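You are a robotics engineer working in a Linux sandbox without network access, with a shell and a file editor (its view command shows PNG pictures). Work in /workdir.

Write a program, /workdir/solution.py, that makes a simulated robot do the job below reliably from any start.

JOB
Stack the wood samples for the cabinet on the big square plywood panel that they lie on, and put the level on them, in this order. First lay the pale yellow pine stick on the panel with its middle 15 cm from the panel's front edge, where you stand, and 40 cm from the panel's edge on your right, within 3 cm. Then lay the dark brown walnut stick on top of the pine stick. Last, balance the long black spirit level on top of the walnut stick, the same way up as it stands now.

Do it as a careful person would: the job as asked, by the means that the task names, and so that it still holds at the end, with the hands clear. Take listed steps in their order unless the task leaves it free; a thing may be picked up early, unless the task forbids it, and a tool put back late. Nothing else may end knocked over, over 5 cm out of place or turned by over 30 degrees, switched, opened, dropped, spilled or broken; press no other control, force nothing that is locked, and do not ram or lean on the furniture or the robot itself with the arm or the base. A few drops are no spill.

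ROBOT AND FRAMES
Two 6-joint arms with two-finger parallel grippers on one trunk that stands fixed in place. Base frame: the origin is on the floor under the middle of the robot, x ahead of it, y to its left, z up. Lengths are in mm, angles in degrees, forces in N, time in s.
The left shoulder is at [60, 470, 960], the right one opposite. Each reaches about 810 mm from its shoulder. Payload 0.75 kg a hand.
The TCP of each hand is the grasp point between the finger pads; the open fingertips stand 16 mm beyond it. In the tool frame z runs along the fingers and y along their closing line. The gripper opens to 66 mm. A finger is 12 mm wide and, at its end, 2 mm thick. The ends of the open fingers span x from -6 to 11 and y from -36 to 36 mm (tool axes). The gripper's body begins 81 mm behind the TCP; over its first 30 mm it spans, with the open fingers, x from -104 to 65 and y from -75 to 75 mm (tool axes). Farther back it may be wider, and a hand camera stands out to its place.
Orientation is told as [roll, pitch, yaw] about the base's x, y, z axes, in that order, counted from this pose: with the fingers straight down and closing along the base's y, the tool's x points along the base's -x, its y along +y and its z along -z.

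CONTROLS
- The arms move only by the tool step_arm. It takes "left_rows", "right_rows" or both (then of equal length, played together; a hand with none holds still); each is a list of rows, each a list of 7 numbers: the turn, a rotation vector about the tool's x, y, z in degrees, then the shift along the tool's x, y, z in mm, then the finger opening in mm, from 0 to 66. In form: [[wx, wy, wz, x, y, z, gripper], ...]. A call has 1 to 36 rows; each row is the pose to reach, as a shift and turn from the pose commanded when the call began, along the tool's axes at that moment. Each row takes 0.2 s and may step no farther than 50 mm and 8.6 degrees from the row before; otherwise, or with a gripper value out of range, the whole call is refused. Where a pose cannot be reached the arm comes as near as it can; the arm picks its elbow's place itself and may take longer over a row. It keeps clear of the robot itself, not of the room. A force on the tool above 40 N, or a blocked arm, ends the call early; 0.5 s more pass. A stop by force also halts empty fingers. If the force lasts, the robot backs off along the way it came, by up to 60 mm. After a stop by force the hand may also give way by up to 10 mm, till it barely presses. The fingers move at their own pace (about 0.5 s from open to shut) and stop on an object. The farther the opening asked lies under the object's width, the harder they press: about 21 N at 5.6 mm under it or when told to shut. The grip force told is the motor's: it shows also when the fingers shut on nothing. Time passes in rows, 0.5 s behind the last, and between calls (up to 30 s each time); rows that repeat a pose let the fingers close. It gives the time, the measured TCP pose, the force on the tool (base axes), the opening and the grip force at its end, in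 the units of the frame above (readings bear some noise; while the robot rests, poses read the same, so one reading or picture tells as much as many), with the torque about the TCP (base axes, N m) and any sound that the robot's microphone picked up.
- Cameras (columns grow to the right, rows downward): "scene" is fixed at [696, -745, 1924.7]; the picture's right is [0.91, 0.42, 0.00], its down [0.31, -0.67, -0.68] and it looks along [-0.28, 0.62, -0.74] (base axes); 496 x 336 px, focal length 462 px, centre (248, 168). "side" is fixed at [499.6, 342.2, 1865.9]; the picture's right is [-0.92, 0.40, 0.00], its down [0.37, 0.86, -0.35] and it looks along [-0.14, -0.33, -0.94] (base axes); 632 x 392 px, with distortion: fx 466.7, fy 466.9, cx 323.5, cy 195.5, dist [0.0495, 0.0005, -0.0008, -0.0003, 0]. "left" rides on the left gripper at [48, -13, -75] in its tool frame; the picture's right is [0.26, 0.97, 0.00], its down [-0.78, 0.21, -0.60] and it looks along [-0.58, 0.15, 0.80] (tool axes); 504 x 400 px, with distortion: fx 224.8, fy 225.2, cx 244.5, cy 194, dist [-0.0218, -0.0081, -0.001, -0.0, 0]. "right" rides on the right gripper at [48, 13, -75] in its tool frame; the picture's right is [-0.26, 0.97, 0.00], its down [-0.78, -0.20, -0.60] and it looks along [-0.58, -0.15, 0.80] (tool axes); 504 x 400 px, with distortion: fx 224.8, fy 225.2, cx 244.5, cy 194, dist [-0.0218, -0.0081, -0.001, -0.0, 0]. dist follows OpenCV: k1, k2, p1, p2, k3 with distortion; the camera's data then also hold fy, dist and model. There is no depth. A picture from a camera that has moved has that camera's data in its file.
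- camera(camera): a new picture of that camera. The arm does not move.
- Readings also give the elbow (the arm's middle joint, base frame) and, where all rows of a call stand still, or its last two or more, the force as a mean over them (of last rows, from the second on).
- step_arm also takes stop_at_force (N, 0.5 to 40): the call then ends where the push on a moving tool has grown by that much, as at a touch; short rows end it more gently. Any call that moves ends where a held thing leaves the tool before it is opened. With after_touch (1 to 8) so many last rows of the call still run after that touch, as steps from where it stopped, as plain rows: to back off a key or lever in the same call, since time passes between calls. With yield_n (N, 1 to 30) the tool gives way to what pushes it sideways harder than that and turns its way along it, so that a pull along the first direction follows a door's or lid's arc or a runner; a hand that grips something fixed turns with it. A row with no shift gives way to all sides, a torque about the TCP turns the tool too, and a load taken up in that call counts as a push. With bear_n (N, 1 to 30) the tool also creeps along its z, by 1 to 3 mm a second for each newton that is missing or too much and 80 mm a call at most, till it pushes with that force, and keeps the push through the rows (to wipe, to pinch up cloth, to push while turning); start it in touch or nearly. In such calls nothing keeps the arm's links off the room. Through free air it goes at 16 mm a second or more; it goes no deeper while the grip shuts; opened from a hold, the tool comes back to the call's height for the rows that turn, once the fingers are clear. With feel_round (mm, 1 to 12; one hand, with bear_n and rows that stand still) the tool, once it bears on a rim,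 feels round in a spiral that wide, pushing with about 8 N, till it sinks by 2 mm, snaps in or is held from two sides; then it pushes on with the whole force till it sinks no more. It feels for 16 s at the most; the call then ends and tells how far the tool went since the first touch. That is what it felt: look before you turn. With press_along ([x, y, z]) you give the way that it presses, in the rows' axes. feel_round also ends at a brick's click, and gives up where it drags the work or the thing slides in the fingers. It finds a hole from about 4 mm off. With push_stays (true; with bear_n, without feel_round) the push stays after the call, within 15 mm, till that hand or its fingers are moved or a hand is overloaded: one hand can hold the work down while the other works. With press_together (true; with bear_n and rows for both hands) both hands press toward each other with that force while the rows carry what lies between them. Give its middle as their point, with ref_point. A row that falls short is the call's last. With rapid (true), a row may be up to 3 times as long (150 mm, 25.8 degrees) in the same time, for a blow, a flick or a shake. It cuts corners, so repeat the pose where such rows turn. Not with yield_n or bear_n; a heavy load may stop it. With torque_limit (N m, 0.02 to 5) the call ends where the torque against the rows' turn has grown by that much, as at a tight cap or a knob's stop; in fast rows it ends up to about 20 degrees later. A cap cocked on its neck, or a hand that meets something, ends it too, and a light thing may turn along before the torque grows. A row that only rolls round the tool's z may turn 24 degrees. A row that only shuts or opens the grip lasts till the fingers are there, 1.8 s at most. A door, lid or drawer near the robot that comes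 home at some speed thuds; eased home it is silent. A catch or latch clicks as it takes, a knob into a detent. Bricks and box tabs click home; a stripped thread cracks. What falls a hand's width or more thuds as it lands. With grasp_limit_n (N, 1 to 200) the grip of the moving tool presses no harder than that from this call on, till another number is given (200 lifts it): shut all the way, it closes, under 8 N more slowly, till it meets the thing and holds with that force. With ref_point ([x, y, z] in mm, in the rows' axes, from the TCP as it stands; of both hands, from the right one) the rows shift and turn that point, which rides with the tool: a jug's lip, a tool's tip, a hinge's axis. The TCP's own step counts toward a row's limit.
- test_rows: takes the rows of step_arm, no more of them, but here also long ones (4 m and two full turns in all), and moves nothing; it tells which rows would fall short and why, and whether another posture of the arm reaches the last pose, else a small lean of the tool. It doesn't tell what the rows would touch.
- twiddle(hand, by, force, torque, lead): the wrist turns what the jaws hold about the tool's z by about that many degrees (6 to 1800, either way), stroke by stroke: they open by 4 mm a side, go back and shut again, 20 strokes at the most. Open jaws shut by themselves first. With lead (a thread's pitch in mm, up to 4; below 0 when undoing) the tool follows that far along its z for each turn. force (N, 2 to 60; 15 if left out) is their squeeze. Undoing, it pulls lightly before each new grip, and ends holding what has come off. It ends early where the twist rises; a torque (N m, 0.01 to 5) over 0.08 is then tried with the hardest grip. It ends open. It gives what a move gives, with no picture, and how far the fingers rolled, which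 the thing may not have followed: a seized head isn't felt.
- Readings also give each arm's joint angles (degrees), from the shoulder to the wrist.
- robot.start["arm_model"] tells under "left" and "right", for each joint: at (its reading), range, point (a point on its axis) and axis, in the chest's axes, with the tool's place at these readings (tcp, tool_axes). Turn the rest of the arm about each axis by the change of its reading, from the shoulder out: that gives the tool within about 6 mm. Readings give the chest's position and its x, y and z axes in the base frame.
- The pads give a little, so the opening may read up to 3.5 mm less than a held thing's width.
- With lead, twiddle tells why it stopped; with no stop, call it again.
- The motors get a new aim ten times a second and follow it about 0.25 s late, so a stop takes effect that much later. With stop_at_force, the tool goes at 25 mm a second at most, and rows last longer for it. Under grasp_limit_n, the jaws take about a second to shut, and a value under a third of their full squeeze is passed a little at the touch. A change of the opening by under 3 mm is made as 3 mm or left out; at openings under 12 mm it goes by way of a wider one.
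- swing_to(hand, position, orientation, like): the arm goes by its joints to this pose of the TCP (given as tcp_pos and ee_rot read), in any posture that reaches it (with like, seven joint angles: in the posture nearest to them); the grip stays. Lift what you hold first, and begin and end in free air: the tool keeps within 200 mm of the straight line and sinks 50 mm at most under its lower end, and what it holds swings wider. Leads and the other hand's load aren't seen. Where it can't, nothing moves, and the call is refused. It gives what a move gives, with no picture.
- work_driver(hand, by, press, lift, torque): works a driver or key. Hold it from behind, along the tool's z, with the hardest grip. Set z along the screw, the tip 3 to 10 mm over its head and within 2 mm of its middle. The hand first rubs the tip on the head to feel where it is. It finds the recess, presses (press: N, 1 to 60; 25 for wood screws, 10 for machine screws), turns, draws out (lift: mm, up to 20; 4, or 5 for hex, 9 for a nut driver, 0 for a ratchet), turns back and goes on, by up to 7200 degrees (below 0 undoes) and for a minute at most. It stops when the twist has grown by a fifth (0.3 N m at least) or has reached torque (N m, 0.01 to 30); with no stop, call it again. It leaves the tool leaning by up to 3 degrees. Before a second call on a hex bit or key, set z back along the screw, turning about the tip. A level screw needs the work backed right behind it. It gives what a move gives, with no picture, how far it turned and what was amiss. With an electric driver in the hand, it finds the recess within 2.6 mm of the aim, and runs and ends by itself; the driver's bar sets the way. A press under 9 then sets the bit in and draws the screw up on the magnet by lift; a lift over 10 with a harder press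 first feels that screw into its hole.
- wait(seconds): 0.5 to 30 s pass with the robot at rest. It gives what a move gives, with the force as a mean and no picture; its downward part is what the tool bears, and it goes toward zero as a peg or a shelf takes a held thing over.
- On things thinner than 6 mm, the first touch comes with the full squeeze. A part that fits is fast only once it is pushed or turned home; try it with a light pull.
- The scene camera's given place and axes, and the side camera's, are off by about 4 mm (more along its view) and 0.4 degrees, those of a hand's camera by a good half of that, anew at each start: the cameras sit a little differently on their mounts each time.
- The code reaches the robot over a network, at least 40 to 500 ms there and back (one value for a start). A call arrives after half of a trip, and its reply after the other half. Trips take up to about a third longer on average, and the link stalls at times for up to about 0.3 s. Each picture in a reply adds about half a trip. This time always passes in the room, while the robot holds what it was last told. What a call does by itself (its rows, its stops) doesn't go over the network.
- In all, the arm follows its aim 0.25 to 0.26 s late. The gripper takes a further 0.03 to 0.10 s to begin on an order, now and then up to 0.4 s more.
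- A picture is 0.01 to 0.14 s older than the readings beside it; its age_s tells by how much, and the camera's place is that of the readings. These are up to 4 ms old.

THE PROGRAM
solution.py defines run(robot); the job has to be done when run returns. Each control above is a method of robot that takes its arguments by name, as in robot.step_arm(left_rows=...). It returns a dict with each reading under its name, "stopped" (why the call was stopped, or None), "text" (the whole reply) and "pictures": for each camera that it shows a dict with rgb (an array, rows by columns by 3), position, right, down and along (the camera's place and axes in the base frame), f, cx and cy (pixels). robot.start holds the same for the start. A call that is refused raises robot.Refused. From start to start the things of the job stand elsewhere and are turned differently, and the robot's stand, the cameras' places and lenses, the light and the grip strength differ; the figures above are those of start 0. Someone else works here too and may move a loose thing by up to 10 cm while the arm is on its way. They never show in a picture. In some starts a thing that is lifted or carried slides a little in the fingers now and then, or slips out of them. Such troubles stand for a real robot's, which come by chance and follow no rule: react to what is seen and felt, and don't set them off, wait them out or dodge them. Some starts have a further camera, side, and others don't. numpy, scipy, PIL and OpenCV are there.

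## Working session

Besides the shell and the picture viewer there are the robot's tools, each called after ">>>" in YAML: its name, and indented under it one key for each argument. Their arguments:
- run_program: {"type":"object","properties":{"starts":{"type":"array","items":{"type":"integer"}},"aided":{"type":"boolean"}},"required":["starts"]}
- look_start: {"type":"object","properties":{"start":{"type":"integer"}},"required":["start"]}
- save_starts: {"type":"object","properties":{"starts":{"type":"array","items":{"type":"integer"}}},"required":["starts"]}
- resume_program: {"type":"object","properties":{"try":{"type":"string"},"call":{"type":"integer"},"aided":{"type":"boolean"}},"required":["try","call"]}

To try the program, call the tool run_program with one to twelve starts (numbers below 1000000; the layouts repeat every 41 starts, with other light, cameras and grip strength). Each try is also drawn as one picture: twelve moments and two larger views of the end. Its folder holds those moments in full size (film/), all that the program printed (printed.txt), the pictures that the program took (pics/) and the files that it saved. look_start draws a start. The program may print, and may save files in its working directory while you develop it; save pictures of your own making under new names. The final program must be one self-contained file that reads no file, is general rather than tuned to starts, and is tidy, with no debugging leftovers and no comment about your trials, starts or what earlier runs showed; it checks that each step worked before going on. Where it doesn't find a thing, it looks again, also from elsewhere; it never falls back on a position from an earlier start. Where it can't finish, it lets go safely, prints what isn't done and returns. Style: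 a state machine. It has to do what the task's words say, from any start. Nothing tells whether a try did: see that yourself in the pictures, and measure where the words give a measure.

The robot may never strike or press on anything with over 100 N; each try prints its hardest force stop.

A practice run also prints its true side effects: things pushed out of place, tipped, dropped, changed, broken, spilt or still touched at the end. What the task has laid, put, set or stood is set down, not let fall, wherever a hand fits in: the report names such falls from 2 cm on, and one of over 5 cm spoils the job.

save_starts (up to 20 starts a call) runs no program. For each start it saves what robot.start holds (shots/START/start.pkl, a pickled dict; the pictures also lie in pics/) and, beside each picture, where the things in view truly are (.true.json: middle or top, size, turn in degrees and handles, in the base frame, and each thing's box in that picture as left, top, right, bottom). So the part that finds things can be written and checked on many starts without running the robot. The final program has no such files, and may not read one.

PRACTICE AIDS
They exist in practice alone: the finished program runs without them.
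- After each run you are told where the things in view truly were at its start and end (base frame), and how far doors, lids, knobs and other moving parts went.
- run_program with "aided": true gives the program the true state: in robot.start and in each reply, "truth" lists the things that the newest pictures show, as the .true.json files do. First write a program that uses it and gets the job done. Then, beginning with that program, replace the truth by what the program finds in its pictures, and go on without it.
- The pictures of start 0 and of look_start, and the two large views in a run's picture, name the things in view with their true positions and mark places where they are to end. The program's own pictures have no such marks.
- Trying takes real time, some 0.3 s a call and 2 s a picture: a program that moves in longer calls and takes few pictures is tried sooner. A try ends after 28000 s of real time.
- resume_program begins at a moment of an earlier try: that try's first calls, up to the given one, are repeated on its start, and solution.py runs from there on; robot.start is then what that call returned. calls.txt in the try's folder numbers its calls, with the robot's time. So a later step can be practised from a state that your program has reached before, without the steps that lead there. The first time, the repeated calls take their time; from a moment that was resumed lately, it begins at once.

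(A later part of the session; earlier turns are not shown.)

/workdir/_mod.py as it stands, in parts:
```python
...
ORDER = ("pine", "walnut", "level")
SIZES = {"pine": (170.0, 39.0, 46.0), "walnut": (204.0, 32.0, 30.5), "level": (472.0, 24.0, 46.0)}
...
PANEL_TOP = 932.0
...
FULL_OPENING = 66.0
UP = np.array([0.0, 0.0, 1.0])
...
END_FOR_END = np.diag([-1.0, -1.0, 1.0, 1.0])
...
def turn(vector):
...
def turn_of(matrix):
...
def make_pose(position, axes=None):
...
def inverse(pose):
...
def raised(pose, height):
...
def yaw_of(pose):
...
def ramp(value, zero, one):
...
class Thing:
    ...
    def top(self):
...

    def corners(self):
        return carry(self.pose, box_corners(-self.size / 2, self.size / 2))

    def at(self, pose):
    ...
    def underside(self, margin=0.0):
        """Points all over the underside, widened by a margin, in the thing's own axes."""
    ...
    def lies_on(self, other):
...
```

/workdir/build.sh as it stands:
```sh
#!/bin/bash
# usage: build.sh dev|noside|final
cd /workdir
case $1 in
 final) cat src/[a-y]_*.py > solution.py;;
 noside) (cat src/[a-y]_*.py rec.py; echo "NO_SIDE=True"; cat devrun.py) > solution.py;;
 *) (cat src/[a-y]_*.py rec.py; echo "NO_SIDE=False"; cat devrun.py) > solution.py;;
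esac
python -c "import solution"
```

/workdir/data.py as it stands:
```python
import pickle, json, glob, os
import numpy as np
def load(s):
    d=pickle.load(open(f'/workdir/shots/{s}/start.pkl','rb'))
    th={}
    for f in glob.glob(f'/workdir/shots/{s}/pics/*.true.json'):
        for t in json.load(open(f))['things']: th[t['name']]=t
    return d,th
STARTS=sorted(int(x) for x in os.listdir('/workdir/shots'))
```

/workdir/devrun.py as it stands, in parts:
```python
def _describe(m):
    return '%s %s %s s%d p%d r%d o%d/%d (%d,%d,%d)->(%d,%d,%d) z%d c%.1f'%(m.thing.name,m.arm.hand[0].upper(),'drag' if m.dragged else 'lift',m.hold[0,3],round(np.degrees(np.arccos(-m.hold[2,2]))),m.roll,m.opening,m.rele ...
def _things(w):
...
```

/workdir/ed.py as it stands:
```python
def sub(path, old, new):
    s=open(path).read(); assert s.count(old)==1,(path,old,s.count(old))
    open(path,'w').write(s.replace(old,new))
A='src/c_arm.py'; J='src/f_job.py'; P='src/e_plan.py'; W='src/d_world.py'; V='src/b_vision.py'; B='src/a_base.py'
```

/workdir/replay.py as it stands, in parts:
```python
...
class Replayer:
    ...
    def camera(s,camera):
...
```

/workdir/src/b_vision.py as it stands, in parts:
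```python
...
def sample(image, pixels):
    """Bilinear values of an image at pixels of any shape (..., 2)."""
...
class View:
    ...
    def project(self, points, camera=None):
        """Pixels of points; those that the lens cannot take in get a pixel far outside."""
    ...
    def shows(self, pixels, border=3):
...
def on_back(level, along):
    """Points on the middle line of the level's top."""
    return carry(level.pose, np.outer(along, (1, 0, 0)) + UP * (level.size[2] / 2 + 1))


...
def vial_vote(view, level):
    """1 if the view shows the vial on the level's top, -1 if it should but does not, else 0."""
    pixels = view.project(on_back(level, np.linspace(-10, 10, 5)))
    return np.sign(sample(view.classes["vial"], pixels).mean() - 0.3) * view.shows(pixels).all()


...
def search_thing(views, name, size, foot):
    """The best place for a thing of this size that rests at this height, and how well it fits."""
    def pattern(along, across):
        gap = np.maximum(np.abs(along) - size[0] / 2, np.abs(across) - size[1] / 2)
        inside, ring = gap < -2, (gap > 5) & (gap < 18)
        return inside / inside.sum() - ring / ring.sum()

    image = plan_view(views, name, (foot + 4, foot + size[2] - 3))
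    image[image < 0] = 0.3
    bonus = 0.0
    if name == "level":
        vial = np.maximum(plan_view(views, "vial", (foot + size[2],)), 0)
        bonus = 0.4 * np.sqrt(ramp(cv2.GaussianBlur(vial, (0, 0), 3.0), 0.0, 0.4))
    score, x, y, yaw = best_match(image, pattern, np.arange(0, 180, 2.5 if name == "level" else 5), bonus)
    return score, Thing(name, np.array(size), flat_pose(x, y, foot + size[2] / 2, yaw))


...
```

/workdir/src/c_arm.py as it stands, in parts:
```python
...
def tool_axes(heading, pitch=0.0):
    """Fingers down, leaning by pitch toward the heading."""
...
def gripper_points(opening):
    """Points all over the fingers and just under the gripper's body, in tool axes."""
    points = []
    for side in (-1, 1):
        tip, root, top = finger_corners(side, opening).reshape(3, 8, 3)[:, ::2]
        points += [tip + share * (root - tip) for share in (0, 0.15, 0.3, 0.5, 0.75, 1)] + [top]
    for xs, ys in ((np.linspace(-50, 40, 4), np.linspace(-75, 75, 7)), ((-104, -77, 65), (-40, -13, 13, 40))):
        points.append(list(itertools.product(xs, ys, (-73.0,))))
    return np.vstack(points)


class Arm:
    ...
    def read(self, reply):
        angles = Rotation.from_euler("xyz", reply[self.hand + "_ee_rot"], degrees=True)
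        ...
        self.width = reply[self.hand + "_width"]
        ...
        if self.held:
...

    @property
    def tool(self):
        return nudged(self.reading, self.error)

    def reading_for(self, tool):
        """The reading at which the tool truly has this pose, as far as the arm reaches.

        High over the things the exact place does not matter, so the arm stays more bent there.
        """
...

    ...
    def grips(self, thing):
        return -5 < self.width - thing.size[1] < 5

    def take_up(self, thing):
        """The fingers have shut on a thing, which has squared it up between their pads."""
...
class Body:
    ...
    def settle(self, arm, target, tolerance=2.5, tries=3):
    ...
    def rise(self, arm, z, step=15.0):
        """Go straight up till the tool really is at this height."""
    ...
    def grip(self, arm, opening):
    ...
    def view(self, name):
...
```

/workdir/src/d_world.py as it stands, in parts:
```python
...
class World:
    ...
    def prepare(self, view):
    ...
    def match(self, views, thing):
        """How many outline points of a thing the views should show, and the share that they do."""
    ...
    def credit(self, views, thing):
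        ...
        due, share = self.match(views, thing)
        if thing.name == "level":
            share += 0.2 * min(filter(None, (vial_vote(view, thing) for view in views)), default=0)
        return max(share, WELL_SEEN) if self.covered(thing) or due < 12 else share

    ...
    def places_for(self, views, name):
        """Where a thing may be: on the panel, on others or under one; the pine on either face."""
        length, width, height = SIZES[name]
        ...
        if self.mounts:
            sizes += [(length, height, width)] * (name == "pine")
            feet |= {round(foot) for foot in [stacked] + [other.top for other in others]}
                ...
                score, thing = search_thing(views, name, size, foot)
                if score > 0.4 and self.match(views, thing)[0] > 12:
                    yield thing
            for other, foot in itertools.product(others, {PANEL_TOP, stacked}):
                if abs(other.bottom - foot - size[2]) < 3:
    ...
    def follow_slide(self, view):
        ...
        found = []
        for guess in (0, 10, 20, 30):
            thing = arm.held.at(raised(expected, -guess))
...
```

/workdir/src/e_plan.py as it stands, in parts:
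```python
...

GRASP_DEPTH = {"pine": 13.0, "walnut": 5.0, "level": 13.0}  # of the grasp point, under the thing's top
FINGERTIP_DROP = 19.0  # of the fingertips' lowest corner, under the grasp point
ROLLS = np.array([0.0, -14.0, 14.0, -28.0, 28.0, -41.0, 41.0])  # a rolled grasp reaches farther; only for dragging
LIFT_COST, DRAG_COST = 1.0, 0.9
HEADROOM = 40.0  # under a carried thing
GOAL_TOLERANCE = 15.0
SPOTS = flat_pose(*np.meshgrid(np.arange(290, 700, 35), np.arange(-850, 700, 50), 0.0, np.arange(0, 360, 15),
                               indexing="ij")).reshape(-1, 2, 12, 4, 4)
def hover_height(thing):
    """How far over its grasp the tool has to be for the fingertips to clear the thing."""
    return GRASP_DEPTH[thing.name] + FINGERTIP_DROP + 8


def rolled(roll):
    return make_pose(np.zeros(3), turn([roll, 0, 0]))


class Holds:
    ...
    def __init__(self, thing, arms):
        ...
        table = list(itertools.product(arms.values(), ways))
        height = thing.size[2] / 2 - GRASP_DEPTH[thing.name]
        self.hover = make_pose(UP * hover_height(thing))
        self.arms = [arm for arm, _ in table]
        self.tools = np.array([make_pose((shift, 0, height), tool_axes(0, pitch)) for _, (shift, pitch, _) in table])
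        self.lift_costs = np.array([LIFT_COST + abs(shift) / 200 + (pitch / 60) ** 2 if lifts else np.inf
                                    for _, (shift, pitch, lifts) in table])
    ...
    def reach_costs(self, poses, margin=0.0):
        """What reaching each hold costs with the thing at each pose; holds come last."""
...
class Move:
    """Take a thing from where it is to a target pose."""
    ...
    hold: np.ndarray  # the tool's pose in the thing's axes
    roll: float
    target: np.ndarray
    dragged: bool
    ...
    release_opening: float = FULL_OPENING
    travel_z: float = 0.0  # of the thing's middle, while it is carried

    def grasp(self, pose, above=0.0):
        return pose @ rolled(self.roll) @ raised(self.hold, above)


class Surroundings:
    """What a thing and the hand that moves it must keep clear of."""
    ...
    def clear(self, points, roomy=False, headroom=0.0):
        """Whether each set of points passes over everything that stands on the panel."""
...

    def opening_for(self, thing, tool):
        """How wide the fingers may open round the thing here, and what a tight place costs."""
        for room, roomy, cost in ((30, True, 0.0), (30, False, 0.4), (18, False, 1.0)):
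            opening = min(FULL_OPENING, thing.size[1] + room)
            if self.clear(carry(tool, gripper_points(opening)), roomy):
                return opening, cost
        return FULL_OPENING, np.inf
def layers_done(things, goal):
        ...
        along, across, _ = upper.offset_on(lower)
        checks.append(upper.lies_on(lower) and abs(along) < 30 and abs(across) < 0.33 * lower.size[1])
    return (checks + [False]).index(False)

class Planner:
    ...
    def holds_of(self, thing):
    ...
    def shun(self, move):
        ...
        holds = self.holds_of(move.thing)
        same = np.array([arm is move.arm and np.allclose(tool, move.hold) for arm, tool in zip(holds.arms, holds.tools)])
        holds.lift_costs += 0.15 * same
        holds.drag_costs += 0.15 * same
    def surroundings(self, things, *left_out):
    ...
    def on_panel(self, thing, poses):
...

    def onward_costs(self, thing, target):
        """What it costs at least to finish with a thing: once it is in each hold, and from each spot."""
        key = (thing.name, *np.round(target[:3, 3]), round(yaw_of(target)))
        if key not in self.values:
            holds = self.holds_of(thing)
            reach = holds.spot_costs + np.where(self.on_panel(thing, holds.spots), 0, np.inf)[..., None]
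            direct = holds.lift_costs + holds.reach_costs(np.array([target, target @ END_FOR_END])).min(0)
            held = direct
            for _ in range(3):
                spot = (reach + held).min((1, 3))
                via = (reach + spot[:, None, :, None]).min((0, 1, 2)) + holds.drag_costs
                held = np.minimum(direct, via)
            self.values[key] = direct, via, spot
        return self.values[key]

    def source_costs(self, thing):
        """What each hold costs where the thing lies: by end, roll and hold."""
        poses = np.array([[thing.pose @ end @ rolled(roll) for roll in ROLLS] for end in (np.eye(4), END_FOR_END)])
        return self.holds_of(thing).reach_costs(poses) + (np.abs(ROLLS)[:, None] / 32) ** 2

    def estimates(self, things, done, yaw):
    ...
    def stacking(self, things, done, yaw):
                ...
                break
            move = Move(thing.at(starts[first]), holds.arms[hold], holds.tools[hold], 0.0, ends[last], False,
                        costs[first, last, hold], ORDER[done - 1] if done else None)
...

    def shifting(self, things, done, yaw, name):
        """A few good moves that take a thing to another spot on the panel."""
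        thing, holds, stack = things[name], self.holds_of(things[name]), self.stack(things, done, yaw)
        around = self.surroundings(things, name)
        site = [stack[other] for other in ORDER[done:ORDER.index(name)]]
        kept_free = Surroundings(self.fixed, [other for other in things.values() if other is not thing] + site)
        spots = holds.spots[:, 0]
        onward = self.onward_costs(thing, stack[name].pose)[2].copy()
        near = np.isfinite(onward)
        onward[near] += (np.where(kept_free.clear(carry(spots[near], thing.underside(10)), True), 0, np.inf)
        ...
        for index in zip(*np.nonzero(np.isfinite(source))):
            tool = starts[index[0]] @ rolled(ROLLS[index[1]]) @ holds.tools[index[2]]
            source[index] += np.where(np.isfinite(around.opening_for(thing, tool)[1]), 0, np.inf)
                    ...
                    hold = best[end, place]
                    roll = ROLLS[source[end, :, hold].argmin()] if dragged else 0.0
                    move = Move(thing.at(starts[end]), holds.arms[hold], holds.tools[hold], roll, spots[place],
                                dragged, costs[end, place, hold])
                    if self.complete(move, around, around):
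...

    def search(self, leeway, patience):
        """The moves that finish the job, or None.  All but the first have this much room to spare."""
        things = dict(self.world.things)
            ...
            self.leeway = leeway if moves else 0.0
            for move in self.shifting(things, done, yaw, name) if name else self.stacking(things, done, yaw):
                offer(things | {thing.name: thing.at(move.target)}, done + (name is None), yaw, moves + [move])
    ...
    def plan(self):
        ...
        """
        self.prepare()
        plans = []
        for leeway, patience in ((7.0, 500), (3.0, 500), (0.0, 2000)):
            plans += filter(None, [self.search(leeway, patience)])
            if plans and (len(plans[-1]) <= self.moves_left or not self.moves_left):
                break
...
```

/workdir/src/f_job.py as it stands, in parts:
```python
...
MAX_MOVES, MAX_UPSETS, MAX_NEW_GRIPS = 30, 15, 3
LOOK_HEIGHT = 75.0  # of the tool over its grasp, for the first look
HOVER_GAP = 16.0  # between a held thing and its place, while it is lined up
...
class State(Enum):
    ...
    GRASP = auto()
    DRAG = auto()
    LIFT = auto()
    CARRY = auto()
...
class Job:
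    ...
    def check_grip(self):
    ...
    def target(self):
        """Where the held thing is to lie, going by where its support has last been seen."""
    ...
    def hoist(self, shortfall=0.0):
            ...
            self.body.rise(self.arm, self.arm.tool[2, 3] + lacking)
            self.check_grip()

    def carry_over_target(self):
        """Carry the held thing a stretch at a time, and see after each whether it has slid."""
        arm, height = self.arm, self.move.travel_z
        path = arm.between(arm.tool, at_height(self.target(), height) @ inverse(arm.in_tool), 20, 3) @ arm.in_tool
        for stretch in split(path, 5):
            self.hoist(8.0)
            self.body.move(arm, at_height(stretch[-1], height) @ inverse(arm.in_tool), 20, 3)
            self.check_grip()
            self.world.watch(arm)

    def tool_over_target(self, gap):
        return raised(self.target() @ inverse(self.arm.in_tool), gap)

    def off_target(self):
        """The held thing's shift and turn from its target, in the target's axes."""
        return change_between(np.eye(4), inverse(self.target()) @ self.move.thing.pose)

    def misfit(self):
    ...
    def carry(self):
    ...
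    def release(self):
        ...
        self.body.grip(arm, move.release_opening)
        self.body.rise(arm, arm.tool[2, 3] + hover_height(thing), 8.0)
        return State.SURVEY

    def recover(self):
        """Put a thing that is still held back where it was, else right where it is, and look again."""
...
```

View /workdir/v/a.png

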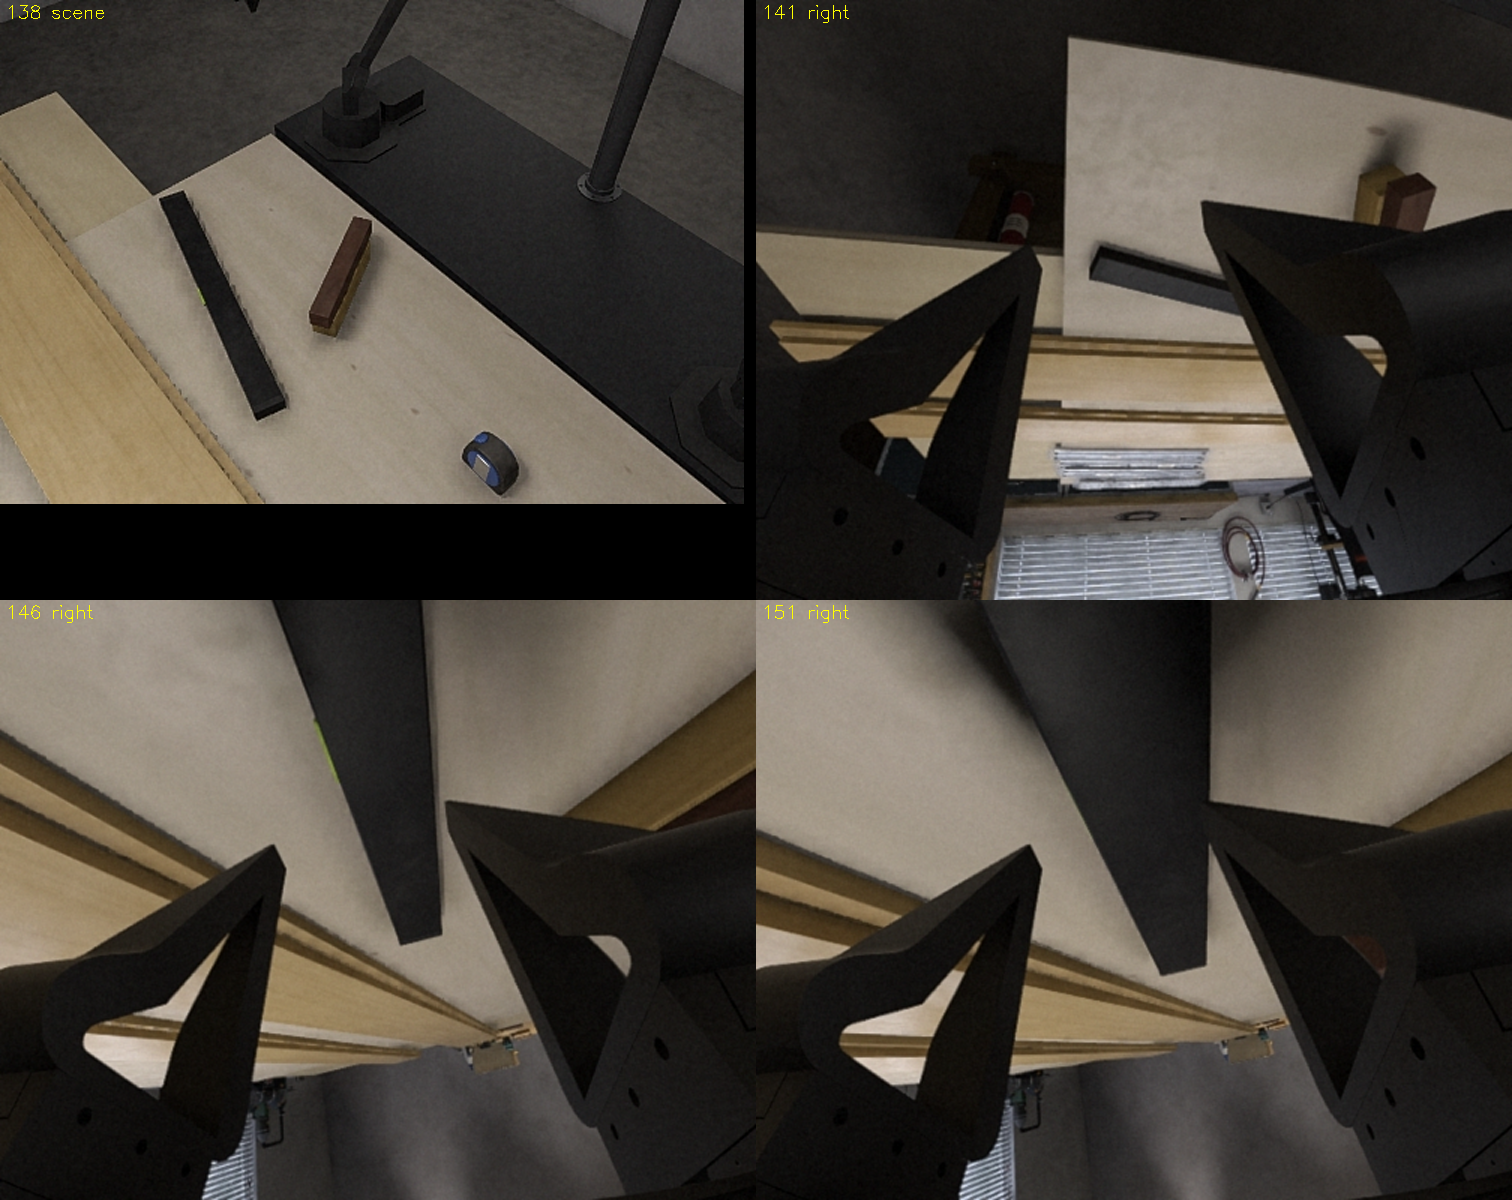

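```bash
cd /workdir && cp -r src src_bak017 && python - <<'EOF'
from ed import *
# ---- base
sub(B,'''    def corners(self):
        return carry''','''    @property
    def toppled(self):
        """Whether this is the level, lying on its side.  Its vial then looks along its y."""
        return self.name == "level" and self.size[1] > self.size[2]

    def corners(self):
        return carry''')
# ---- vision
sub(V,'''    """Points on the middle line of the level's top."""
    return carry(level.pose, np.outer(along, (1, 0, 0)) + UP * (level.size[2] / 2 + 1))
''','''    """Points on the middle line of the level's face that bears the vial."""
    return carry(level.pose, np.outer(along, (1, 0, 0)) + np.eye(3)[1 if level.toppled else 2] * (level.size / 2 + 1))
''')
sub(V,'''    """1 if the view shows the vial on the level's top, -1 if it should but does not, else 0."""
    pixels = view.project(on_back(level, np.linspace(-10, 10, 5)))
    return np.sign(sample(view.classes["vial"], pixels).mean() - 0.3) * view.shows(pixels).all()
''','''    """1 if the view shows the vial where it belongs, -1 if it should but does not, else 0."""
    points = on_back(level, np.linspace(-10, 10, 5))
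    pixels, sight, outward = view.project(points), view.camera[:3, 3] - points[2], points[2] - level.middle
    breadth = SIZES["level"][1] * view.focal[0] * (sight @ outward) / (sight @ sight) / np.linalg.norm(outward)
    vote = np.sign(sample(view.classes["vial"], pixels).mean() - 0.3) * view.shows(pixels).all()
    return vote if breadth > (0 if vote > 0 else 3) else 0
''')
sub(V,'''    if name == "level":
        vial = np.maximum(plan_view''','''    if size == SIZES["level"]:
        vial = np.maximum(plan_view''')
# ---- world
sub(W,'''        if thing.name == "level":
            share += 0.2 * min(filter(None, (vial_vote(view, thing) for view in views)), default=0)
''','''        if thing.toppled:  # it is of no use without knowing on which side its vial is
            turned = thing.at(thing.pose @ END_FOR_END)
            share *= sum(vial_vote(view, thing) - vial_vote(view, turned) for view in views) > 0
        if thing.name == "level":
            share += 0.2 * min(filter(None, (vial_vote(view, thing) for view in views)), default=0)
''')
sub(W,'''on the panel, on others or under one; the pine on either face."""''','''on the panel, on others or under one; upright or on its side."""''')
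sub(W,'''* (name == "pine")''','''* (name != "walnut")''')
sub(W,'''                if score > 0.4 and self.match(views, thing)[0] > 12:
                    yield thing
''','''                if score > 0.4 and self.match(views, thing)[0] > 12:
                    yield from [thing] + [thing.at(thing.pose @ END_FOR_END)] * bool(thing.toppled)
''')
sub(W,'for guess in (0, 10, 20, 30):','for guess in (0, 11, 22, 33):')
sub(A,'return -5 < self.width - thing.size[1] < 5','return -5 < self.width - thing.size[1] < 7')
sub(A,'''    for xs, ys in ((np.linspace(-50, 40, 4), np.linspace(-75, 75, 7)), ((-104, -77, 65), (-40, -13, 13, 40))):
        points.append(list(itertools.product(xs, ys, (-73.0,))))
''','''    for xs, ys, zs in (((-50, -20, 10, 40), np.linspace(-75, 75, 7), (-73,)),
                       ((-104, -77, 65), (-40, -13, 13, 40), (-73,)), ((-50, -5, 40), (-75, 75), (-100, -130))):
        points.append(list(itertools.product(xs, ys, zs)))
''')
# ---- planner
sub(P,'''GRASP_DEPTH = {"pine": 13.0, "walnut": 5.0, "level": 13.0}  # of the grasp point, under the thing's top
FINGERTIP_DROP = 19.0  # of the fingertips' lowest corner, under the grasp point
ROLLS = np.array([0.0, -14.0, 14.0, -28.0, 28.0, -41.0, 41.0])  # a rolled grasp reaches farther; only for dragging
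''','''FINGERTIP_DROP = 19.0  # of the fingertips' lowest corner, under the grasp point
TIP_GAP = 6.0  # between the fingertips and the foot of what they hold
ROLLS = np.array([0, -14, 14, -28, 28, -41, 41])  # a rolled grasp reaches farther; only for dragging
CORNER_ROLL = 18.0  # of a grasp across the corners of the toppled level
TURN_UP = 72.0  # the toppled level falls onto its foot from 63 degrees on
''')
sub(P,'''    return GRASP_DEPTH[thing.name] + FINGERTIP_DROP + 8


def rolled(roll):
    return make_pose(np.zeros(3), turn([roll, 0, 0]))
''','''    return thing.size[2] - TIP_GAP + 8


def grasp_height(thing, pitch):
    """Of the grasp point over the thing's middle: low, but the camera of a pitched hand has to clear the thing."""
    half = thing.size[2] / 2
    return max(FINGERTIP_DROP + TIP_GAP - half, half - (21 if pitch < 30 else 17))


def leaning(thing, roll):
    """Rolls a grasp so that the lower fingertip is at the thing's foot and both fingers have equal room."""
    _, width, height = thing.size
    cos, sin, side = np.cos(np.radians(roll)), np.sin(np.radians(abs(roll))), -np.sign(roll)
    room = (FULL_OPENING - width * cos - height * sin) / (1 + cos)
    tip = make_pose((0, side * FULL_OPENING / 2, TIP_GAP - height / 2))
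    foot = make_pose((0, side * (width / 2 + room), -height / 2), turn([roll, 0, 0]))
    return foot @ inverse(tip) if roll else np.eye(4)


def rolling_up(thing, side, count):
    """Poses of the toppled level, from where it lies, as it rolls up about one edge; side is that of the vial."""
    edge = make_pose(thing.size * (0, -side, -1) / 2)
    return np.array([edge @ make_pose(np.zeros(3), turn([side * angle, 0, 0])) @ inverse(edge)
                     for angle in np.linspace(0, TURN_UP, count)])
''')
sub(P,'''        height = thing.size[2] / 2 - GRASP_DEPTH[thing.name]
''','')
sub(P,'''        self.tools = np.array([make_pose((shift, 0, height), tool_axes(0, pitch)) for _, (shift, pitch, _) in table])
''','''        self.tools = np.array([make_pose((shift, 0, grasp_height(thing, pitch)), tool_axes(0, pitch))
                               for _, (shift, pitch, _) in table])
        slender = thing.size[2] / thing.size[1]  # the fingers can only square up what is slender enough
        self.rolls = ROLLS[np.abs(ROLLS) <= (45 if slender > 1.5 else 15 if slender > 0.9 else 0)]
        self.leans = np.array([leaning(thing, roll) for roll in self.rolls])
        self.for_righting = [index for index, (_, (_, pitch, lifts)) in enumerate(table) if pitch < 20 and not lifts]
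''')
sub(P,'''    roll: float
''','''    lean: np.ndarray  # rolls the hold while the thing is grasped
''')
sub(P,'''    travel_z: float = 0.0  # of the thing's middle, while it is carried

    def grasp(self, pose, above=0.0):
        return pose @ rolled(self.roll) @ raised(self.hold, above)
''','''    travel_z: float = 0.0  # of the thing's middle, while it is carried
    vial_side: int = 0  # along the thing's y, if this move stands the toppled level up

    def grasp(self, pose, above=0.0):
        return pose @ self.lean @ raised(self.hold, above)
''')
sub(P,'''    def opening_for(self, thing, tool):
        """How wide the fingers may open round the thing here, and what a tight place costs."""
        for room, roomy, cost in ((30, True, 0.0), (30, False, 0.4), (18, False, 1.0)):
            opening = min(FULL_OPENING, thing.size[1] + room)
''','''    def opening_for(self, thing, tool):
        """How wide the fingers may open round the thing here, and what a tight place costs."""
        rolled = abs(tool[2, 1]) > 0.1
        for room, roomy, cost in ((30, True, 0.0), (30, False, 0.4), (18, False, 1.0)):
            opening = FULL_OPENING if rolled else min(FULL_OPENING, thing.size[1] + room)
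''')
sub(P,'''        checks.append(upper.lies_on(lower) and abs(along) < 30 and abs(across) < 0.33 * lower.size[1])
''','''        centred = abs(along) < 30 and abs(across) < 0.33 * lower.size[1]
        checks.append(upper.lies_on(lower) and centred and not upper.toppled)
''')
sub(P,'''        same = np.array([arm is move.arm and np.allclose(tool, move.hold) for arm, tool in zip(holds.arms, holds.tools)])
''','''        same = np.isclose(holds.tools, move.hold).all((1, 2)) & [arm is move.arm for arm in holds.arms]
''')
sub(P,'''    def onward_costs(self, thing, target):
        """What it costs at least to finish with a thing: once it is in each hold, and from each spot."""
        key = (thing.name, *np.round(target[:3, 3]), round(yaw_of(target)))
        if key not in self.values:
            holds = self.holds_of(thing)
            reach = holds.spot_costs + np.where(self.on_panel(thing, holds.spots), 0, np.inf)[..., None]
            direct = holds.lift_costs + holds.reach_costs(np.array([target, target @ END_FOR_END])).min(0)
            held = direct
            for _ in range(3):
                spot = (reach + held).min((1, 3))
                via = (reach + spot[:, None, :, None]).min((0, 1, 2)) + holds.drag_costs
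                held = np.minimum(direct, via)
            self.values[key] = direct, via, spot
        return self.values[key]
''','''    def relayed_costs(self, thing, from_hold=np.inf, from_spot=np.inf):
        """What finishing with a thing costs at least if it may go by other spots: from each hold and each spot."""
        holds = self.holds_of(thing)
        reach = holds.spot_costs + np.where(self.on_panel(thing, holds.spots), 0, np.inf)[..., None]
        via = np.inf
        for _ in range(3):
            spot = np.minimum((reach + np.minimum(from_hold, via)).min((1, 3)), from_spot)
            via = (reach + spot[:, None, :, None]).min((0, 1, 2)) + holds.drag_costs
        return via, spot

    def onward_costs(self, thing, target):
        """What it costs at least to bring a thing to a target: straight from each hold, or relayed."""
        key = (thing.name, *np.round(target[:3, 3]), round(yaw_of(target)))
        if key not in self.values:
            holds = self.holds_of(thing)
            direct = holds.lift_costs + holds.reach_costs(np.array([target, target @ END_FOR_END])).min(0)
            self.values[key] = direct, *self.relayed_costs(thing, from_hold=direct)
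        return self.values[key]
''')
sub(P,'''        poses = np.array([[thing.pose @ end @ rolled(roll) for roll in ROLLS] for end in (np.eye(4), END_FOR_END)])
        return self.holds_of(thing).reach_costs(poses) + (np.abs(ROLLS)[:, None] / 32) ** 2
''','''        holds = self.holds_of(thing)
        poses = np.array([thing.pose @ holds.leans, thing.pose @ END_FOR_END @ holds.leans])
        return holds.reach_costs(poses) + (holds.rolls[:, None] / 32) ** 2
''')
sub(P,'''holds.tools[hold], 0.0, ends[last], False,''','''holds.tools[hold], np.eye(4), ends[last], False,''')
sub(P,'''    def shifting(self, things, done, yaw, name):
        """A few good moves that take a thing to another spot on the panel."""
        thing, holds, stack = things[name], self.holds_of(things[name]), self.stack(things, done, yaw)
        around = self.surroundings(things, name)
        site = [stack[other] for other in ORDER[done:ORDER.index(name)]]
        kept_free = Surroundings(self.fixed, [other for other in things.values() if other is not thing] + site)
        spots = holds.spots[:, 0]
        onward = self.onward_costs(thing, stack[name].pose)[2].copy()
''','''    def clearing(self, things, done, yaw, name):
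        """A few good moves that take a thing to a better spot for building the stack."""
        stack = self.stack(things, done, yaw)
        site = [stack[other] for other in ORDER[done:ORDER.index(name)]]
        return self.shifting(things, name, self.onward_costs(things[name], stack[name].pose)[2], site)

    def shifting(self, things, name, onward, site):
        """A few good moves that take a thing to a spot off the site, given what it costs to go on from each."""
        thing, holds = things[name], self.holds_of(things[name])
        around = self.surroundings(things, name)
        kept_free = Surroundings(self.fixed, [other for other in things.values() if other is not thing] + site)
        spots, onward = holds.spots[:, 0], onward.copy()
''')
sub(P,'''starts[index[0]] @ rolled(ROLLS[index[1]]) @ holds.tools[index[2]]''','''starts[index[0]] @ holds.leans[index[1]] @ holds.tools[index[2]]''')
sub(P,'''                    roll = ROLLS[source[end, :, hold].argmin()] if dragged else 0.0
                    move = Move(thing.at(starts[end]), holds.arms[hold], holds.tools[hold], roll, spots[place],
''','''                    lean = holds.leans[source[end, :, hold].argmin() if dragged else 0]
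                    move = Move(thing.at(starts[end]), holds.arms[hold], holds.tools[hold], lean, spots[place],
''')
sub(P,'''self.shifting(things, done, yaw, name) if name''','''self.clearing(things, done, yaw, name) if name''')
sub(P,'''    def search(self, leeway, patience):
''','''    def rightings(self, level, poses, side, margin):
        """For each hold that can stand the toppled level up, the move and its cost at each of the poses."""
        holds, around = self.holds_of(level), self.surroundings(self.world.things, level.name)
        lean = raised(leaning(level, -side * CORNER_ROLL), -3)
        turns = rolling_up(level, side, 5)
        for hold in holds.for_righting:
            move = Move(level, holds.arms[hold], holds.tools[hold], lean, level.pose, True, 0.0, vial_side=side)
            path = [move.grasp(np.eye(4), hover_height(level)), *move.grasp(turns), move.grasp(turns[-1], 30)]
            tools = poses[..., None, :, :] @ np.array(path)
            slack = move.arm.slack(tools).min(-1)
            good = (slack > margin) & self.on_panel(level, poses)
            good[good] = (around.clear(carry(tools[good], gripper_points(FULL_OPENING)), margin > 0).all(-1)
                          & around.clear(carry(poses[good] @ turns[-1], level.underside(12)), margin > 0))
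            yield move, np.where(good, holds.drag_costs[hold] + ramp(slack, 50, 0) / 2, np.inf)

    def righting(self):
        """The move that stands the toppled level up, or moves that bring it to where that can be done."""
        level, self.leeway = self.world.things["level"], 0.0
        moves = []
        for end, side in ((level, 1), (level.at(level.pose @ END_FOR_END), -1)):
            for move, costs in self.rightings(end, end.pose[None], side, 0.0):
                move.cost = costs[0]
                moves += [move] * bool(np.isfinite(move.cost) and level.bottom < PANEL_TOP + 5)
        if moves:
            return [min(moves, key=lambda move: move.cost)]
        left, right = (np.min([costs for _, costs in self.rightings(level, self.holds_of(level).spots, side, 15.0)], 0)
                       for side in (1, -1))
        either_way = np.minimum(left, right[:, ::-1]).max(1)
        moves = self.shifting(self.world.things, "level", self.relayed_costs(level, from_spot=either_way)[1], [])
        return moves[:1] or None

    def search(self, leeway, patience):
''')
sub(P,'''        self.prepare()
        plans = []
''','''        self.prepare()
        if self.world.things["level"].toppled:
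            return self.righting()
        plans = []
''')
# ---- job
sub(J,'LOOK_HEIGHT = 75.0','LOOK_HEIGHT = 80.0')
sub(J,'''    DRAG = auto()
''','''    STAND_UP = auto()
    DRAG = auto()
''')
sub(J,'''        self.check_grip()
        arm.take_up(thing)
        return State.DRAG if move.dragged else State.LIFT
''','''        self.check_grip()
        if move.vial_side:
            return State.STAND_UP
        arm.take_up(thing)
        return State.DRAG if move.dragged else State.LIFT

    def stand_up(self):
        """Roll the toppled level past its balance point, just over the panel, and let it settle on its foot."""
        move, arm, thing = self.move, self.arm, self.move.thing
        poses = thing.pose @ rolling_up(thing, move.vial_side, 7)
        for pose in poses:
            self.body.move(arm, raised(move.grasp(pose), 10), 5, 3)
            self.check_grip()
        self.body.settle(arm, raised(move.grasp(poses[-1]), 3), 3.0)
        self.body.grip(arm, FULL_OPENING)
        self.body.move(arm, move.grasp(poses[-1], 35), 6)
        del self.world.things[thing.name]
        return State.SURVEY
''')
sub(J,'''        self.body.rise(arm, arm.tool[2, 3] + hover_height(thing), 8.0)
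''','''        self.body.rise(arm, arm.tool[2, 3] + hover_height(thing), 8.0)
        if thing.toppled:  # the move has not kept track of the vial's side
            del self.world.things[thing.name]
''')
s=open('devrun.py').read()
s=s.replace("m.roll,m.opening","round(turn_of(m.lean[:3,:3])[0]),m.opening").replace("'drag' if m.dragged else 'lift'","'RIGHT%+d'%m.vial_side if m.vial_side else 'drag' if m.dragged else 'lift'")
open('devrun.py','w').write(s)
EOF
./build.sh noside && awk 'length>120{print FILENAME": "FNR": "length}' src/*.py; cat t10.py; cat replay.py; cat t12.py
```

```text
from bench import *
run=sys.argv[1]; ims=[]
for i in map(int,sys.argv[2].split(',')):
    w,T,out=chain(run,['scene'] if 'scene' in sys.argv else None,upto=i,limit=999)
    for o in out[-4:]: print(o[1:6])
    for h,a in w.body.arms.items(): print(h,a.error,np.sqrt(a.doubt.diagonal()))
    for nme,t in w.things.items(): print('   ',nme,t.middle,turn_of(t.pose[:3,:3]),[(v.name,agreement(v,t,w.everything()).round().tolist(),float(vacated(v,t,w.everything()))) for v in w.views])
    th=w.everything(); ref=list(w.things.values()) or list(T.values())
    for c in ((False,True) if 'cls' in sys.argv else (False,)):
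        row=[crop(v,draw(v,th,3,c),ref,3) for v in w.views]; ims+=row+[np.zeros((5,5,3),np.uint8)]*(3-len(row))
tile(ims,3,'v/a.png')
import sys,pickle
from dev import *
np.set_printoptions(precision=1,suppress=True,linewidth=200)
class Replayer:
    def __init__(s,log,n,cams=None):
        s.start=dict(log[0][2]); s.log=log; s.n=n
        if cams: s.start['pictures']={k:v for k,v in s.start['pictures'].items() if k in cams or k in HANDS}
    def camera(s,camera):
        for name,k,r in s.log[s.n:]:
            if name!='camera': break
            if k['camera']==camera: s.last=r; return r
        raise KeyError(camera)
_cache={}
def loaded(run):
    if run not in _cache:
        _cache.clear(); _cache[run]=(pickle.load(open(f'runs/{run}/log.pkl','rb')),pickle.load(open(f'runs/{run}/snaps.pkl','rb')))
    return _cache[run]
def true_things(log,n):
    known={}
    for i,(name,k,r) in enumerate(log):
        if i>=n and name!='camera': break
        if 'truth' in r: known.update({t['name']:t for t in r['truth']})
    return truth_things(known) if known else None
def restore(run,i):
    log,snaps=loaded(run); name,n,a,k,S=snaps[i]
    cams=eval(open(f'runs/{run}/trace.txt').readline()[8:])
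    b=Body(Replayer(log,n,cams)); w=World(b)
    w.things={nm:Thing(nm,sz.copy(),p.copy()) for nm,(sz,p) in S['things'].items()}
    w.panel=None if S['panel'] is None else Thing('panel',np.zeros(3),S['panel'].copy()); w.corner_seen=S['corner_seen']; w.mounts=dict(S['mounts'])
    for h,d in S['arms'].items():
        for kk,v in d.items(): setattr(b.arms[h],kk,w.things.get(v) if kk=='held' else v)
    w.views=[]; take=w.take
    def take2(names):
        v=take(names); w.views=v; w.clears=[x.clear.copy() for x in v]; w.cls=[{k:c.copy() for k,c in x.classes.items()} for x in v]; return v
    w.take=take2
    a=[b.arms.get(x,w.things.get(x)) if isinstance(x,str) else x for x in a]
    def go():
        r=getattr(w,name)(*a,**k)
        for v,c,cl in zip(w.views,w.clears,w.cls): v.clear=c; v.classes=cl
        return r
    return w,go,true_things(log,n),name
def crop(view,im,things,scale,pad=30):
    if view.name in HANDS: return cv2.resize(im,None,fx=1.25/scale,fy=1.25/scale,interpolation=cv2.INTER_AREA)
    px=np.vstack([view.project(t.corners()) for t in things if t.name!='panel']); px=px[px[:,0]>-1e3]
    if not len(px): return im
    lo=np.maximum((px.min(0)-pad)*scale,0).astype(int); hi=((px.max(0)+pad)*scale).astype(int)
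    im=im[lo[1]:hi[1],lo[0]:hi[0]]
    f=min(1,630/max(im.shape[1],1),500/max(im.shape[0],1))
    return cv2.resize(im,None,fx=f,fy=f,interpolation=cv2.INTER_AREA) if im.size else np.zeros((5,5,3),np.uint8)
def show(run,idx,use_truth=False,cls=True):
    ims=[];n=0
    for i in idx:
        w,go,T,name=restore(run,i); r=go()
        if use_truth: w.things={k:v for k,v in T.items() if k!='panel'}
        print(i,name,r,{n:(t.middle,round(float(yaw_of(t.pose)),1)) for n,t in w.things.items()})
        for nme,t in w.things.items():
            print('   ',nme,[(v.name,agreement(v,t,w.everything()).round().tolist(),vacated(v,t,w.everything())) for v in w.views])
        th=w.everything(); ref=list(w.things.values()) or list(T.values())
        for c in ((False,True) if cls else (False,)):
            row=[crop(v,draw(v,th,3,c),ref,3) for v in w.views]; ims+=row+[np.zeros((5,5,3),np.uint8)]*(3-len(row))
    tile(ims,3,'v/a.png')
if __name__=='__main__':
    show(sys.argv[1],[int(x) for x in sys.argv[2].split(',')],'truth' in sys.argv,'nocls' not in sys.argv)
"""plan from a snapshot: t12.py RUN idx"""
from replay import *
from t8 import describe,picture
import time
if __name__=='__main__':
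    w,go,T,name=restore(sys.argv[1],int(sys.argv[2])); go()
    print({n:(t.middle,round(float(yaw_of(t.pose)),1)) for n,t in w.things.items()})
    P=Planner(w)
    for nm in ('stacking','shifting'):
        def wrapit(f,nm):
            cnt=[0]
            def g(things,done,yaw,*a):
                r=f(things,done,yaw,*a); cnt[0]+=1
                if cnt[0]<=int(sys.argv[3]): print(nm,done,round(float(yaw)),a,P.leeway,[describe(m) for m in r])
                return r
            return g
        setattr(P,nm,wrapit(getattr(P,nm),nm))
    t0=time.time(); moves=P.plan(); print(time.time()-t0,[describe(m) for m in moves or []])
    cv2.imwrite('v/a.png',cv2.resize(picture(w,moves,0),None,fx=3,fy=3,interpolation=0))
```

```bash
cd /workdir && export OMP_NUM_THREADS=1; cat dev.py | head -30; grep -n "roll" t8.py t18.py t24.py; grep -n "SURVEY\[" runs/017_start69/trace.txt | sed -n 5,12p | cut -c1-250
```

```text
import glob
_src=''.join(open(f).read() for f in sorted(glob.glob('/workdir/src/[a-y]_*.py')))
open('/workdir/_mod.py','w').write(_src)
from _mod import *
from data import *
NAMES={'pine':'pine offcut','walnut':'walnut offcut','level':'spirit level'}
def truth_things(th):
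    out={}
    for n,k in NAMES.items():
        if k in th:
            t=th[k]; out[n]=Thing(n,np.array(SIZES[n]),flat_pose(t['centre'][0],t['centre'][1],t['centre'][2],t['yaw']+(90 if n=='pine' else 0))); out[n].tilt=t.get('tilt',0)
    t=th['square plywood panel']; P=flat_pose(*t['centre'][:2],932,0.573)@make_pose([-762.5,-762.5,0]); out['panel']=Thing('panel',np.zeros(3),P)
    return out
def draw(view,things,scale=2,cls=False):
    im=view.rgb[...,::-1].copy(); im=255*(im/255)**0.7
    if cls: im=255*np.dstack([view.classes['level']*0.7+view.classes['panel']*0.2,view.classes['pine']+view.classes['panel']*0.2+view.classes['vial'],view.classes['walnut']+view.classes['pine']+view.classes['panel']*0.2]).clip(0,1)
    im[...,1]+=40*(1-view.clear)
    im=cv2.resize(im.clip(0,255).astype(np.uint8),None,fx=scale,fy=scale,interpolation=cv2.INTER_LINEAR)
    for t in things:
        pts,px,n,_=outline(view,t,things)
        if not len(px): continue
        o,w=find_edges(view,t.name,px,n,3)
        for p,oo,ww in zip(px,o,w):
            cv2.circle(im,tuple(np.round((p+0.5)*scale-0.5).astype(int)),3 if view.name in HANDS else 1,(0,255,0) if ww>0.3 and abs(oo)<1.6 else (0,0,255),-1)
    return im
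def tile(ims,n,path):
    h=max(i.shape[0] for i in ims); w=max(i.shape[1] for i in ims)
    ims=[cv2.copyMakeBorder(i,0,h-i.shape[0],0,w-i.shape[1],cv2.BORDER_CONSTANT) for i in ims]
    while len(ims)%n: ims.append(np.zeros_like(ims[0]))
    cv2.imwrite(path,np.vstack([np.hstack(ims[i:i+n]) for i in range(0,len(ims),n)]))
t8.py:4:    return '%s %s %s s%d p%d r%d o%d/%d ->(%d,%d,%d) z%d c%.1f'%(m.thing.name[0],m.arm.hand[0].upper(),'drag' if m.dragged else 'lift',m.hold[0,3],round(np.degrees(np.arccos(-m.hold[2,2]))),m.roll,m.opening,m.release_opening,*m.target[:2,3],yaw_of(m.target),max(0,m.travel_z-m.thing.middle[2]),m.cost)
161: SURVEY[16] 0.3s corner True goal [450.2  14.3] l(636,-12,955|86.9) w(446,12,993|-50.1) p(449,13,955|-50.5)  TRUTH p(452,15,955|-51.0 t0.0) w(449,15,993|-50.0 t0.0) l(638,-9,955|-93.0 t0.0)
189: SURVEY[19] 6.5s corner True goal [450.2  14.3] w(446,12,993|-50.1) p(449,13,955|-50.5) l(693,-18,955|84.6)  TRUTH p(452,15,955|-51.0 t0.0) w(449,15,993|-50.0 t0.0) l(683,-13,944|-96.0 t90.0)
238: SURVEY[25] 6.8s corner True goal [450.2  14.3] w(531,104,947|-43.3) p(449,12,955|-50.4) l(693,-18,955|84.6)  TRUTH p(452,15,955|-51.0 t0.0) w(533,106,947|-43.0 t0.0) l(683,-13,944|-96.0 t90.0)
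271: SURVEY[28] 0.5s corner True goal [450.2  14.3] w(531,104,947|-43.3) p(449,12,955|-50.5) l(697,-18,955|-96.4)  TRUTH p(452,15,955|-51.0 t0.0) w(533,106,947|-43.0 t0.0) l(687,-14,944|-97.0 t90.0)
327: SURVEY[35] 0.4s corner True goal [450.2  14.3] w(531,104,947|-43.3) p(458,11,955|-70.5) l(697,-18,955|-96.4)  TRUTH p(461,13,955|-71.0 t0.0) w(533,106,947|-43.0 t0.0) l(687,-14,944|-97.0 t90.0)
382: SURVEY[42] 0.2s corner True goal [450.3  14.3] w(453,13,993|-71.9) p(458,11,955|-70.7) l(697,-18,955|-96.4)  TRUTH p(461,13,955|-71.0 t0.0) w(456,16,993|-72.0 t0.0) l(687,-14,944|-97.0 t90.0)
413: SURVEY[45] 2.3s corner True goal [450.2  14.3] w(453,13,993|-71.9) p(458,11,955|-70.6) l(699,-18,955|89.5)  TRUTH p(461,13,955|-71.0 t0.0) w(456,16,993|-72.0 t0.0) l(689,-14,944|-91.0 t90.0)
446: SURVEY[48] 2.9s corner True goal [450.2  14.3] w(453,13,993|-71.9) p(458,11,955|-70.6) l(707,-19,955|87.5)  TRUTH p(461,13,955|-71.0 t0.0) w(456,16,993|-72.0 t0.0) l(698,-15,944|-93.0 t90.0)
```

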